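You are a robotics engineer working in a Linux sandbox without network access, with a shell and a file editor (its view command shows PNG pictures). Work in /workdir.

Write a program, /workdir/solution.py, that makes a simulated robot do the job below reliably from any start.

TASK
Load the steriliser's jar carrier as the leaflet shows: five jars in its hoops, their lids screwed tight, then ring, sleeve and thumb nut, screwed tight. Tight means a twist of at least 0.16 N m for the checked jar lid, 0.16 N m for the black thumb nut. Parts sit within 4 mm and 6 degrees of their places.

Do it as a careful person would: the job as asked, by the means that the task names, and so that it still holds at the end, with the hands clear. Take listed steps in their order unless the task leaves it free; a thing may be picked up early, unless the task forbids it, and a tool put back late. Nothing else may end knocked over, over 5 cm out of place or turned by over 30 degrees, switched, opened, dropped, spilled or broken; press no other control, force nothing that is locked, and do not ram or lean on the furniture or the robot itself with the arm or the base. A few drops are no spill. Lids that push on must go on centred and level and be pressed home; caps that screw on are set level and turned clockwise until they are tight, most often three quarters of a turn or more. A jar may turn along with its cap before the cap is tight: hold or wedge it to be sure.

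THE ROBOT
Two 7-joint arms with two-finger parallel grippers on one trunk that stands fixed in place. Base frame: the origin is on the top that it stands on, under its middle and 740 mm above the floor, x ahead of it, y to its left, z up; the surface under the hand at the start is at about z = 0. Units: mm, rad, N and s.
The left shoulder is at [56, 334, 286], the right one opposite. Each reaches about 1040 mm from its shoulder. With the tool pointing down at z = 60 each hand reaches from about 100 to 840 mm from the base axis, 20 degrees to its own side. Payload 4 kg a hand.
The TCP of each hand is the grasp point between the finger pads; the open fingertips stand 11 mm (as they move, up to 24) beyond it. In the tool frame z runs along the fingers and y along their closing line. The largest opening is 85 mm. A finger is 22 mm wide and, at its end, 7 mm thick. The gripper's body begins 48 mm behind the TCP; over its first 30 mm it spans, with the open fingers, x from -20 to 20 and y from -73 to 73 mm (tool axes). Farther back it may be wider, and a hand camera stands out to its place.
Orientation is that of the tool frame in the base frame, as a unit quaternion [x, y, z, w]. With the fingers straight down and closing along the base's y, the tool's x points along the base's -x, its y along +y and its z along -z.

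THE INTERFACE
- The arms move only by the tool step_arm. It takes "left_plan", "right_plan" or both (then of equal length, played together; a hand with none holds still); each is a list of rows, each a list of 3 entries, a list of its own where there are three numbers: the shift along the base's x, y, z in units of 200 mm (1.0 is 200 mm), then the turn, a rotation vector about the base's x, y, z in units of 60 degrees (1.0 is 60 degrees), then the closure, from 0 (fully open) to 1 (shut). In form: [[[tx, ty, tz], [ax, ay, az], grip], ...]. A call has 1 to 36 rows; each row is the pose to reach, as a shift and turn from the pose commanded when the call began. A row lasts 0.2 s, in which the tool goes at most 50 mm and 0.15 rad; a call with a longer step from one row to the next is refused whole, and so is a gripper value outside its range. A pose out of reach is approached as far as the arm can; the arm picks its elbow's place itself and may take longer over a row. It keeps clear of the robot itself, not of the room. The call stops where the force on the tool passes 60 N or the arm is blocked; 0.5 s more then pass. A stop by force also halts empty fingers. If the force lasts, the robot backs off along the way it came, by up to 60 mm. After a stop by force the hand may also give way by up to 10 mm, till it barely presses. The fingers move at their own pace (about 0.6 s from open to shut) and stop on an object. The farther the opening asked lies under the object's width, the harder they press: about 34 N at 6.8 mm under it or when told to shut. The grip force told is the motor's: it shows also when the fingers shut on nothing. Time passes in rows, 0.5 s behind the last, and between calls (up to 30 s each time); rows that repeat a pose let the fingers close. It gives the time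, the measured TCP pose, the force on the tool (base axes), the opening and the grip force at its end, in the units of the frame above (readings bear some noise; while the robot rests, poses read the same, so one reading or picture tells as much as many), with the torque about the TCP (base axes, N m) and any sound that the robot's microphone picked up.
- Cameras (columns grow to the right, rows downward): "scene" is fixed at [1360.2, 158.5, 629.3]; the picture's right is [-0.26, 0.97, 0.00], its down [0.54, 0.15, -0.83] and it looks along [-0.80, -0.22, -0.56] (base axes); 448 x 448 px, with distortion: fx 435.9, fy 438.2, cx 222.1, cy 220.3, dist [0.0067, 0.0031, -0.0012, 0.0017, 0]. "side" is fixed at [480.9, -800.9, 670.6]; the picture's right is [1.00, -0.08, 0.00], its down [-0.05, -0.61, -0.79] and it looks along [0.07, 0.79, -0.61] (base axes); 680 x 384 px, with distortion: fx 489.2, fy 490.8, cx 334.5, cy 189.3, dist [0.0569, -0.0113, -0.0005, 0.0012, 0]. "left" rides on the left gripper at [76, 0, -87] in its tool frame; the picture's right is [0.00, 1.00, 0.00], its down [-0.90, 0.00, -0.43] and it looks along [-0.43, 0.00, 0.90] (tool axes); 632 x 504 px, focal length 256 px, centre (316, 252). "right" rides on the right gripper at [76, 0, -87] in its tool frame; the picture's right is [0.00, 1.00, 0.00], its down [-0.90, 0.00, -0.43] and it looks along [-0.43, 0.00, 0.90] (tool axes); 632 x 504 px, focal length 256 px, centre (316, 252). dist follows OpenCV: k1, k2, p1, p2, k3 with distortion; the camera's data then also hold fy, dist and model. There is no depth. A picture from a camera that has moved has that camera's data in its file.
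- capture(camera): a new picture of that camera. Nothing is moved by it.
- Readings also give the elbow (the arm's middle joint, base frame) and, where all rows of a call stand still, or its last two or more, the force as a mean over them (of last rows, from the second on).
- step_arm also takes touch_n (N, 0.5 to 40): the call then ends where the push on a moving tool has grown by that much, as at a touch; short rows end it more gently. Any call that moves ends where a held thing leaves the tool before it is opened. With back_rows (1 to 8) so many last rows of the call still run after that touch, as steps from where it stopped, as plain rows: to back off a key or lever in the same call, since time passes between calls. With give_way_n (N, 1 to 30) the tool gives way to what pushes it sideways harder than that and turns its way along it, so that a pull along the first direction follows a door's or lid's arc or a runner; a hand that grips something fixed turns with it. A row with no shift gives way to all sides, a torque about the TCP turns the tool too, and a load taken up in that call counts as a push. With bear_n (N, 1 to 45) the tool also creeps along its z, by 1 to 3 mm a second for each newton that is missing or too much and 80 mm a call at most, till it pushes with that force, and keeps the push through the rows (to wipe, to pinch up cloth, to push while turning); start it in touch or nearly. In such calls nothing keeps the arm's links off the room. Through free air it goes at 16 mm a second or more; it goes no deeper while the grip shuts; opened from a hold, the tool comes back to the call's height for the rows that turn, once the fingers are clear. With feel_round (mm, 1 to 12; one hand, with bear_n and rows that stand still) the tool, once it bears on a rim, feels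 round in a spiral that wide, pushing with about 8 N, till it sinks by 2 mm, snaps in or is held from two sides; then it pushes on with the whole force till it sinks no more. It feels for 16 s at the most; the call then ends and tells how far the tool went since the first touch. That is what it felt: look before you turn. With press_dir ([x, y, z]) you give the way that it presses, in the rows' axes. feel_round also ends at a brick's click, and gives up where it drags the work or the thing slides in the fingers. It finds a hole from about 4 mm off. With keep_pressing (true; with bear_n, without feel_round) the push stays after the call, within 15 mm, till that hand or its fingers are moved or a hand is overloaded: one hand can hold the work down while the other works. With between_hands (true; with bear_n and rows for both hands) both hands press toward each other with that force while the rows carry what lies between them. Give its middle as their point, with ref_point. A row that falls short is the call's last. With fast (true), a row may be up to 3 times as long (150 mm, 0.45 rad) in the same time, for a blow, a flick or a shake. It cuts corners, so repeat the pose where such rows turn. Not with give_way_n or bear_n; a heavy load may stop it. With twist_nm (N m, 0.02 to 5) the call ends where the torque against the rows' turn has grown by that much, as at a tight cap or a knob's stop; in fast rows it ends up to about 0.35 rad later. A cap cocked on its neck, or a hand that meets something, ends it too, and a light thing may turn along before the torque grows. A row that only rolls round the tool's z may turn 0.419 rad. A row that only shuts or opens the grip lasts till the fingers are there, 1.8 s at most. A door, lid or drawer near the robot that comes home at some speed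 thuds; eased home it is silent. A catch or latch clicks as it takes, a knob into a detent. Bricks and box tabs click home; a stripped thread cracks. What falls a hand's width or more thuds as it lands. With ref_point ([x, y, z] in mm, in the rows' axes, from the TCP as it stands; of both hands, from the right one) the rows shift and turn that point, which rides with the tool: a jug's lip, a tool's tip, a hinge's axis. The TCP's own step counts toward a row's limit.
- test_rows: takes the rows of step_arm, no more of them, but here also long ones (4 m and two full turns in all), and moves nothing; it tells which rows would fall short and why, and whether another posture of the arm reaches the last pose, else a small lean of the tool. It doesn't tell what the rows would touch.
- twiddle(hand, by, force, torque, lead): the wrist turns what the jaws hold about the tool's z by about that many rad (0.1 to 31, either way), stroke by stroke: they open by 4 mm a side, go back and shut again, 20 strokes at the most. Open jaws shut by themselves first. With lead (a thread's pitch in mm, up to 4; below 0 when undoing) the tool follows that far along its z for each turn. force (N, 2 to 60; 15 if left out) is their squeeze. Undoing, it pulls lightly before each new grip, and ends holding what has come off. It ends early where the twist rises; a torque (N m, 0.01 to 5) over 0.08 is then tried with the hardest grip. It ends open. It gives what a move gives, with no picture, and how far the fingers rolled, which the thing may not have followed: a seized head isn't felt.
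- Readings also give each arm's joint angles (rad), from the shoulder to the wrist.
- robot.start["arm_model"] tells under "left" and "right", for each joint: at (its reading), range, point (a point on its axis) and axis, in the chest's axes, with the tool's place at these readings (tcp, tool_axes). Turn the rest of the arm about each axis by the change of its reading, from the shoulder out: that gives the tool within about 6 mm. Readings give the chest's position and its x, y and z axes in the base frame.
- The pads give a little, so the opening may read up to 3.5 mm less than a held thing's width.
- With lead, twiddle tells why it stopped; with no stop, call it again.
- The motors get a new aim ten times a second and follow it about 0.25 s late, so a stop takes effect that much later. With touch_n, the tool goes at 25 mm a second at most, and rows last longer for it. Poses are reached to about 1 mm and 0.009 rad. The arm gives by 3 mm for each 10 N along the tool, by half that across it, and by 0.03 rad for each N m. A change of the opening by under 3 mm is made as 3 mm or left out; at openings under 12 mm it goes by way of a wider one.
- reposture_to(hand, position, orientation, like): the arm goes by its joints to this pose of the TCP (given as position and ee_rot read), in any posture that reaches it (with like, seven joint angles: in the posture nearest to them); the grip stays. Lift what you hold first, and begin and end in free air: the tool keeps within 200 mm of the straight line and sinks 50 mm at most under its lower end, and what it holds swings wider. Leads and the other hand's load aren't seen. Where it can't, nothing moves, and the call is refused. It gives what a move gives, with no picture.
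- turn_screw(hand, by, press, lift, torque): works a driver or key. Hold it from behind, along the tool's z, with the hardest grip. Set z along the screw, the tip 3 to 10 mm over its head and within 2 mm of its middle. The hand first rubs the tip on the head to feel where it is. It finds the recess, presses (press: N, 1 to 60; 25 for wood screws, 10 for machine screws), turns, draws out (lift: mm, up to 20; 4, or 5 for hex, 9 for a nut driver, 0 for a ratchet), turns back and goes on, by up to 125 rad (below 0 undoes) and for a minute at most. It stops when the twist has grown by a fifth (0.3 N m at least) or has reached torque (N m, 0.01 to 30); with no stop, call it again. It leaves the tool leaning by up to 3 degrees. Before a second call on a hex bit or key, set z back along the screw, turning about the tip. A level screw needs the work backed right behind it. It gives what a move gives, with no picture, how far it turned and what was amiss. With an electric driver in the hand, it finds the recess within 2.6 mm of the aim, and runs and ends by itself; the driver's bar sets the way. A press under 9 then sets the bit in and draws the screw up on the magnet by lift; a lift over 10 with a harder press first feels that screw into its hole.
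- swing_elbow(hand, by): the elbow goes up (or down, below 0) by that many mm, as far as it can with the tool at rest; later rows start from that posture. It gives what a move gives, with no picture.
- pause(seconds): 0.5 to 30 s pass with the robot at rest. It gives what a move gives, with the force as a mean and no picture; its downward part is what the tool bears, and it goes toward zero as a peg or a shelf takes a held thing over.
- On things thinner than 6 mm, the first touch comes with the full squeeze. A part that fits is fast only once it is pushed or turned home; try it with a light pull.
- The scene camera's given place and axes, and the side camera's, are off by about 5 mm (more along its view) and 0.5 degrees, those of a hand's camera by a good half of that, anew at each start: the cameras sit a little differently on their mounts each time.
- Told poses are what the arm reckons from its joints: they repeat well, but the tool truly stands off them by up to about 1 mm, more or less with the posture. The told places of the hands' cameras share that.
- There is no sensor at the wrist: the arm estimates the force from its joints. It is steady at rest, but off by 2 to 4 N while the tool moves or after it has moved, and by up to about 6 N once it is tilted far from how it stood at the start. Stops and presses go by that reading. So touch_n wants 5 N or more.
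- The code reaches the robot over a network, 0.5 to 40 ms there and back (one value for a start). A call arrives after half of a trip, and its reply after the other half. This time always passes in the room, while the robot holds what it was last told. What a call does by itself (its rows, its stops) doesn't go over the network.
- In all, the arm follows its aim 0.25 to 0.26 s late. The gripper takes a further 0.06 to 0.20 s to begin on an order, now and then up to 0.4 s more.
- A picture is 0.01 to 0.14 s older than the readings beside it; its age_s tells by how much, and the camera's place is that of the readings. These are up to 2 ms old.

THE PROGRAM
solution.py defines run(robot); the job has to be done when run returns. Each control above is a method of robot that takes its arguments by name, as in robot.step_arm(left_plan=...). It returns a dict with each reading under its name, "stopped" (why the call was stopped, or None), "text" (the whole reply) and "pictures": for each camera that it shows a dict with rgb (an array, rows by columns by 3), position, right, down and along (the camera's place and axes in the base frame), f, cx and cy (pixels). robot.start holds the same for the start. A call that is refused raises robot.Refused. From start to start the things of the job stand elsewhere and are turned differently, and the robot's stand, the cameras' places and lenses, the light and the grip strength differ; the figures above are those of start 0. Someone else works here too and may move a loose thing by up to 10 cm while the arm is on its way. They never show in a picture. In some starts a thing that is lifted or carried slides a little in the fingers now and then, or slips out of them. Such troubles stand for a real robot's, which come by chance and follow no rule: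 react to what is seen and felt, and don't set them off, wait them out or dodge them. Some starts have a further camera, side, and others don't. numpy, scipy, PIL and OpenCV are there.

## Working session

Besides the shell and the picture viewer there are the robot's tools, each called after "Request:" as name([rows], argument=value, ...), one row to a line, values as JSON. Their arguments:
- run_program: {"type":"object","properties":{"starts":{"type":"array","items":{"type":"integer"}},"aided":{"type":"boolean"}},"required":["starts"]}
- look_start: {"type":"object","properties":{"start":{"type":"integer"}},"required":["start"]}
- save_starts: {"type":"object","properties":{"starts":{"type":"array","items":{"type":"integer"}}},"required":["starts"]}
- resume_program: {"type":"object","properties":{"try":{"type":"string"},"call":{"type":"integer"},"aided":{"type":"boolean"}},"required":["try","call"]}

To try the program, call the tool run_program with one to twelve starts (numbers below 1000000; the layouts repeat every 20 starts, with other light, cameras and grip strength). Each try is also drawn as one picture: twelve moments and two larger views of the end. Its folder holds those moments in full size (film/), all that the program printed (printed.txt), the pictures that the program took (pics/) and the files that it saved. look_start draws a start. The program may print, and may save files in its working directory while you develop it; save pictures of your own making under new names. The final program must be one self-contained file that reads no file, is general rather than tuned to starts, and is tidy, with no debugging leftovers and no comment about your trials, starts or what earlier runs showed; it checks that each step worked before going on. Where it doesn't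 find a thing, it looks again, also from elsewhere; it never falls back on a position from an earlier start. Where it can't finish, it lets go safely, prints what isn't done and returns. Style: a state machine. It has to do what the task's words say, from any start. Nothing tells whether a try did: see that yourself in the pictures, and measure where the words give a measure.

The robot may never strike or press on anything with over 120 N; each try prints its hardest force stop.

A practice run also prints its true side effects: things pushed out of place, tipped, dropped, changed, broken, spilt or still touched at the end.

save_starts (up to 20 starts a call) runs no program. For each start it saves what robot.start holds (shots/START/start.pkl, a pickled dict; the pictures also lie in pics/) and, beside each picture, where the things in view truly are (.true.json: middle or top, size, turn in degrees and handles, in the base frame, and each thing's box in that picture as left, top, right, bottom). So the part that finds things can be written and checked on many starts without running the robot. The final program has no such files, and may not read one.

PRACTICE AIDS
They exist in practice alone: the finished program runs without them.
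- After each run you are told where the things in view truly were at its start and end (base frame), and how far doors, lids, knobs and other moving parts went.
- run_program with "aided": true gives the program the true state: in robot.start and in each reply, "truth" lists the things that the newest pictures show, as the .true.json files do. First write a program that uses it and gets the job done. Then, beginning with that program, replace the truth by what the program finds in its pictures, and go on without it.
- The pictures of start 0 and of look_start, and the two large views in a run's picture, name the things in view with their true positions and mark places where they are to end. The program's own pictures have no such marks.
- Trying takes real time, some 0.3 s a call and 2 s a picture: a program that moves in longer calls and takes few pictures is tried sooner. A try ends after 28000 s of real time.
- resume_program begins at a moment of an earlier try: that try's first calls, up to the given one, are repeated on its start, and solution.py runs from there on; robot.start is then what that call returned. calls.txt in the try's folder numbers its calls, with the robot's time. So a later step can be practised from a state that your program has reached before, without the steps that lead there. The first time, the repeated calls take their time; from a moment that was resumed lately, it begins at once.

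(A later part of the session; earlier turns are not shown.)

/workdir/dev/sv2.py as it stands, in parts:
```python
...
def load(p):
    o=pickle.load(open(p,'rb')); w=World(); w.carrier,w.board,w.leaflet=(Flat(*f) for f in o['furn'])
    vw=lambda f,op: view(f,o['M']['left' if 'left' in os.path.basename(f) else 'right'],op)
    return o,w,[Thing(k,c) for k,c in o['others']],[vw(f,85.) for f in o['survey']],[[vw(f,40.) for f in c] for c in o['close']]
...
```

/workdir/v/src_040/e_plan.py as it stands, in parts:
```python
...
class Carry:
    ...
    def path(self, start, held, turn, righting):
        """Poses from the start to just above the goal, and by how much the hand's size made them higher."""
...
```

```bash
cd /workdir; mkdir -p v/data; cp -al runs/046_* v/data/ 2>/dev/null; cp solution.py v/solution_046.py; cp -r src v/src_046; cat dev/sheet.py dev/surv.py; ls runs/046_start306/pics | head -80 | tr '\n' ' '; sed -n 95,150p runs/046_start306/calls.txt | tr '\n' ';'
```

```text
import sys
from PIL import Image,ImageDraw
d=sys.argv[1]; names=sys.argv[2:]; ims=[]
for n in names:
    n,_,c=n.partition(':')
    im=Image.open('/workdir/runs/%s/pics/%s_%s.png'%(d,n[:-1].zfill(3),'left' if n[-1]=='l' else 'right')).convert('RGB')
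    if c: x,y,w=map(int,c.split(',')); im=im.crop((x-w//2,y-int(w*.4),x+w//2,y+int(w*.4)))
    im=im.resize((500,400),Image.LANCZOS); ImageDraw.Draw(im).text((4,4),n,fill=(255,255,0)); ims.append(im)
k=min(3,len(ims)); S=Image.new('RGB',(500*k,400*((len(ims)+k-1)//k)))
for i,im in enumerate(ims): S.paste(im,(i%k*500,i//k*400))
S.save('/workdir/v/t.png')
# pictures just before each re-survey of a run without log
import sys,glob,json,os
for d in sys.argv[1:]:
    fs=sorted(glob.glob('/workdir/runs/%s/pics/*.json'%d),key=lambda p:int(os.path.basename(p).split('_')[0]))
    fs=[f for f in fs if 'true' not in f and int(os.path.basename(f).split('_')[0])>0]
    P=[(os.path.basename(f)[:-5],json.load(open(f))['position']) for f in fs]
    for i in range(6,len(P)):
        if P[i][1][2]>370 and all(P[i-k][1][2]<=370 for k in (1,2,3)):
            print(d,[(n.replace('_right','r').replace('_left','l'),[round(x) for x in p]) for n,p in P[i-6:i]])
000_left.json 000_left.png 000_right.json 000_right.png 000_scene.json 000_scene.png 000_side.json 000_side.png 008_right.json 008_right.png 011_right.json 011_right.png 013_right.json 013_right.png 018_left.json 018_left.png 021_left.json 021_left.png 026_left.json 026_left.png 029_left.json 029_left.png 032_left.json 032_left.png 035_left.json 035_left.png 040_right.json 040_right.png 043_right.json 043_right.png 047_right.json 047_right.png 050_right.json 050_right.png 052_right.json 052_right.png 057_right.json 057_right.png 059_right.json 059_right.png 063_right.json 063_right.png 066_right.json 066_right.png 074_right.json 074_right.png 076_right.json 076_right.png 081_right.json 081_right.png 083_right.json 083_right.png 087_right.json 087_right.png 093_right.json 093_right.png 095_right.json 095_right.png 098_right.json 098_right.png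 101_right.json 101_right.png 103_right.json 103_right.png 108_left.json 108_left.png 110_left.json 110_left.png 112_left.json 112_left.png 115_left.json 115_left.png 117_left.json 117_left.png 122_right.json 122_right.png 124_right.json 124_right.png 127_right.json 127_right.png 95 221.9 s capture;96 247.3 s reposture_to;97 249.9 s reposture_to;98 252.8 s reposture_to;99 252.8 s capture;100 253.7 s step_arm;101 253.7 s capture;102 255.6 s step_arm;103 257.2 s reposture_to;104 257.2 s capture;105 258.3 s step_arm;106 258.3 s capture;107 259.2 s step_arm;108 260.8 s step_arm;109 262.6 s step_arm;110 262.6 s capture;111 268.7 s step_arm;112 268.7 s capture;113 270.0 s step_arm;114 272.6 s step_arm;115 273.8 s step_arm;116 274.7 s step_arm;117 277.6 s reposture_to;118 277.6 s capture;119 278.7 s step_arm;120 278.7 s capture;121 285.2 s reposture_to;122 285.2 s capture;123 290.5 s reposture_to;124 290.5 s capture;125 292.6 s reposture_to;126 292.6 s capture;127 296.4 s reposture_to;128 301.9 s reposture_to;129 301.9 s capture;130 309.9 s reposture_to;131 309.9 s capture;132 312.8 s reposture_to;133 312.8 s capture;134 317.6 s reposture_to;135 317.6 s capture;136 318.7 s step_arm;137 318.7 s capture;138 339.8 s reposture_to;139 342.4 s reposture_to;140 345.4 s reposture_to;141 345.4 s capture;142 346.3 s step_arm;143 346.3 s capture;144 348.2 s step_arm;145 350.3 s reposture_to;146 351.3 s reposture_to;147 351.3 s capture;148 352.4 s step_arm;149 352.4 s capture;150 353.3 s step_arm;
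```

View /workdir/runs/046_start306/film.png

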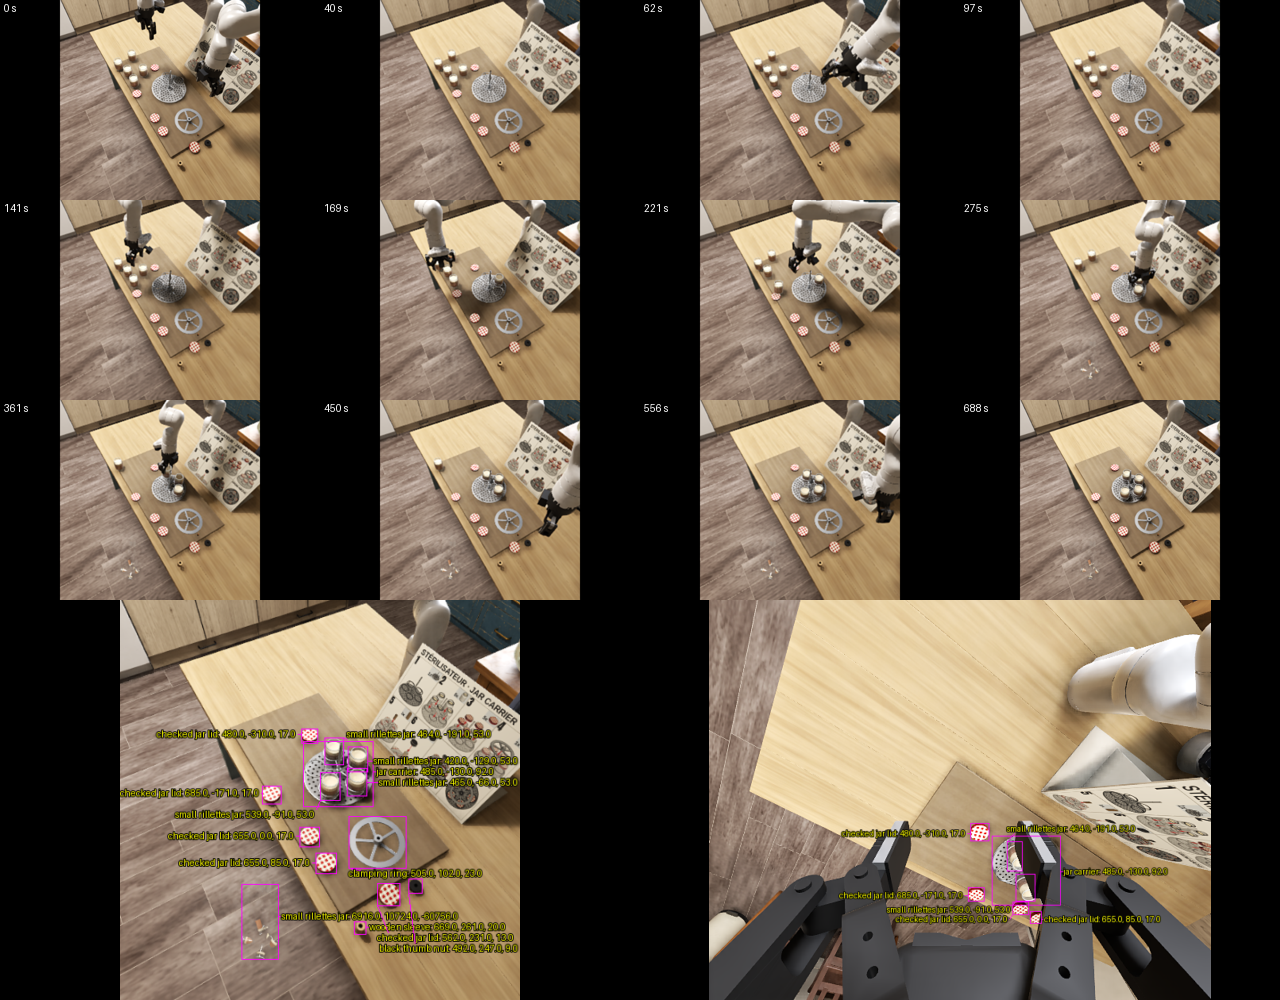

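View /workdir/runs/046_start311/film.png

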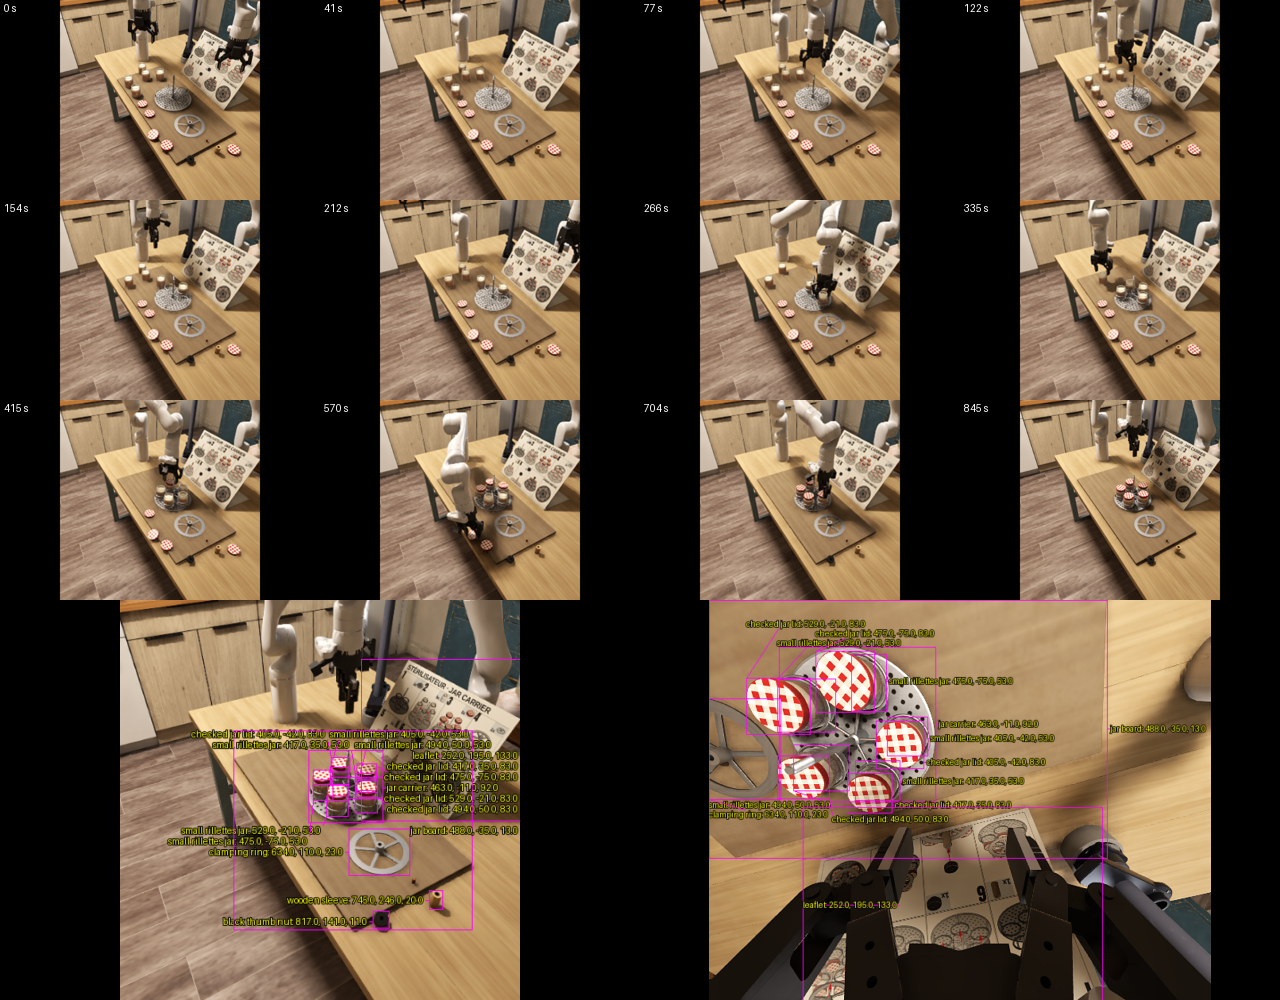

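```bash
cd /workdir && sed -n 72,96p runs/046_start306/calls.txt | tr '\n' ';'; echo; ls runs/046_start306/film; python3 - <<'E'
import json
for n in (81,83,87,93,95,98,101,103):
    j=json.load(open('/workdir/runs/046_start306/pics/%03d_right.json'%n)); print(n,[round(x) for x in j['position']],{k:j[k] for k in j if k in('time','age_s')})
E
python3 dev/sheet.py 046_start306 81r 83r 87r 93r 95r 98r; sed -n 470,545p runs/046_start311/calls.txt | tr '\n' ';'
```

```text
72 179.8 s reposture_to;73 182.2 s reposture_to;74 182.2 s capture;75 183.2 s step_arm;76 183.2 s capture;77 185.1 s reposture_to;78 188.2 s reposture_to;79 188.2 s capture;80 194.2 s reposture_to;81 194.2 s capture;82 196.0 s reposture_to;83 196.0 s capture;84 197.4 s reposture_to;85 200.9 s reposture_to;86 206.4 s reposture_to;87 206.4 s capture;88 214.0 s reposture_to;89 214.1 s capture;90 216.6 s reposture_to;91 216.7 s capture;92 220.9 s reposture_to;93 220.9 s capture;94 221.9 s step_arm;95 221.9 s capture;96 247.3 s reposture_to;
00_0s.png
01_40s.png
02_62s.png
03_97s.png
04_141s.png
05_169s.png
06_221s.png
07_275s.png
08_361s.png
09_450s.png
10_556s.png
11_688s.png
81 [713, -197, 267] {'age_s': 0.062}
83 [669, -185, 213] {'age_s': 0.071}
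87 [670, -184, 157] {'age_s': 0.08}
93 [634, -74, 328] {'age_s': 0.087}
95 [707, -116, 327] {'age_s': 0.089}
98 [511, -275, 396] {'age_s': 0.092}
101 [550, -330, 393] {'age_s': 0.067}
103 [557, -163, 408] {'age_s': 0.069}
470 757.3 s step_arm;471 758.0 s step_arm;472 759.4 s step_arm;473 760.1 s step_arm;474 761.9 s step_arm;475 763.4 s step_arm;476 764.5 s step_arm;477 765.4 s step_arm;478 767.0 s step_arm;479 768.9 s step_arm;480 770.0 s step_arm;481 770.9 s step_arm;482 772.7 s step_arm;483 773.8 s step_arm;484 774.9 s step_arm;485 775.6 s step_arm;486 777.2 s step_arm;487 778.3 s step_arm;488 779.6 s step_arm;489 780.9 s step_arm;490 782.0 s step_arm;491 782.9 s step_arm;492 785.8 s reposture_to;493 790.0 s reposture_to;494 790.9 s step_arm;495 792.9 s reposture_to;496 794.0 s reposture_to;497 794.9 s step_arm;498 799.7 s reposture_to;499 799.7 s capture;500 800.6 s step_arm;501 800.7 s capture;502 801.5 s step_arm;503 803.7 s step_arm;504 805.6 s step_arm;505 806.3 s step_arm;506 807.6 s step_arm;507 808.8 s step_arm;508 810.6 s step_arm;509 814.0 s step_arm;510 815.1 s step_arm;511 816.4 s step_arm;512 817.7 s step_arm;513 818.9 s step_arm;514 820.0 s step_arm;515 821.3 s step_arm;516 822.6 s step_arm;517 823.7 s step_arm;518 827.3 s reposture_to;519 836.4 s reposture_to;520 836.4 s capture;521 837.4 s step_arm;522 838.9 s pause;523 841.0 s reposture_to;524 841.0 s capture;525 842.0 s step_arm;526 843.5 s pause;
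```

View /workdir/v/t.png

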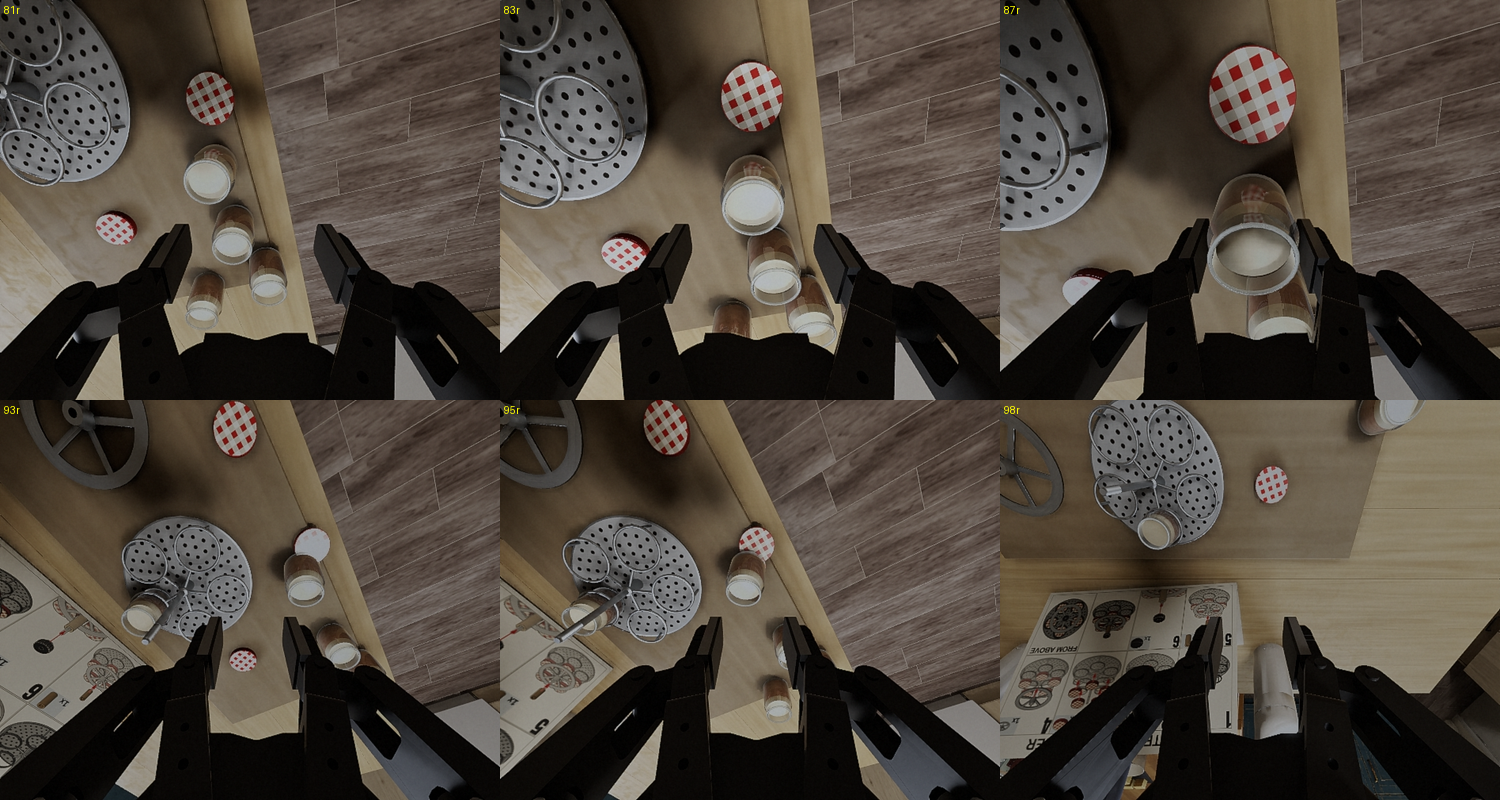

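```bash
cd /workdir && cat > dev/picmap.py <<'E'
import sys,glob,json,os
d,a,b=sys.argv[1],int(sys.argv[2]),int(sys.argv[3])
fs=sorted([f for f in glob.glob('/workdir/runs/%s/pics/*.json'%d) if 'true' not in f and not os.path.basename(f).startswith('000')],key=lambda p:int(os.path.basename(p).split('_')[0]))
C=[l.split() for l in open('/workdir/runs/%s/calls.txt'%d) if l[0].isdigit()]
caps=iter(fs)
for c in C:
    x=''
    if c[-1]=='capture':
        f=next(caps,None)
        if f: x=os.path.basename(f)[:-5]+str([round(v) for v in json.load(open(f))['position']])
    if a<=int(c[0])<=b: print(c[0],c[1],c[-1][:4],x,end='; ')
print()
E
python3 dev/picmap.py 046_start306 60 125; python3 dev/sheet.py 046_start306 101r 103r 108l 110l 112l 115l 117l 122r 124r
```

```text
60 163.9 step ; 61 166.0 repo ; 62 168.9 repo ; 63 168.9 capt 081_right[713, -197, 267]; 64 169.9 step ; 65 169.9 capt 083_right[669, -185, 213]; 66 170.9 step ; 67 172.5 step ; 68 174.1 step ; 69 174.1 capt 087_right[670, -184, 157]; 70 176.0 step ; 71 177.3 step ; 72 179.8 repo ; 73 182.2 repo ; 74 182.2 capt 093_right[634, -74, 328]; 75 183.2 step ; 76 183.2 capt 095_right[707, -116, 327]; 77 185.1 repo ; 78 188.2 repo ; 79 188.2 capt 098_right[511, -275, 396]; 80 194.2 repo ; 81 194.2 capt 101_right[550, -330, 393]; 82 196.0 repo ; 83 196.0 capt 103_right[557, -163, 408]; 84 197.4 repo ; 85 200.9 repo ; 86 206.4 repo ; 87 206.4 capt 108_left[517, 275, 395]; 88 214.0 repo ; 89 214.1 capt 110_left[528, 331, 388]; 90 216.6 repo ; 91 216.7 capt 112_left[594, 118, 407]; 92 220.9 repo ; 93 220.9 capt 115_left[517, -70, 301]; 94 221.9 step ; 95 221.9 capt 117_left[434, -84, 301]; 96 247.3 repo ; 97 249.9 repo ; 98 252.8 repo ; 99 252.8 capt 122_right[452, -187, 302]; 100 253.7 step ; 101 253.7 capt 124_right[535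, -173, 302]; 102 255.6 step ; 103 257.2 repo ; 104 257.2 capt 127_right[586, -407, 266]; 105 258.3 step ; 106 258.3 capt 129_right[630, -418, 212]; 107 259.2 step ; 108 260.8 step ; 109 262.6 step ; 110 262.6 capt 134_right[630, -418, 158]; 111 268.7 step ; 112 268.7 capt 136_right[445, -141, 206]; 113 270.0 step ; 114 272.6 step ; 115 273.8 step ; 116 274.7 step ; 117 277.6 repo ; 118 277.6 capt 143_right[422, -152, 303]; 119 278.7 step ; 120 278.7 capt 145_right[495, -195, 302]; 121 285.2 repo ; 122 285.2 capt 147_right[496, -320, 396]; 123 290.5 repo ; 124 290.5 capt 150_right[583, -347, 392]; 125 292.6 repo ; 
```

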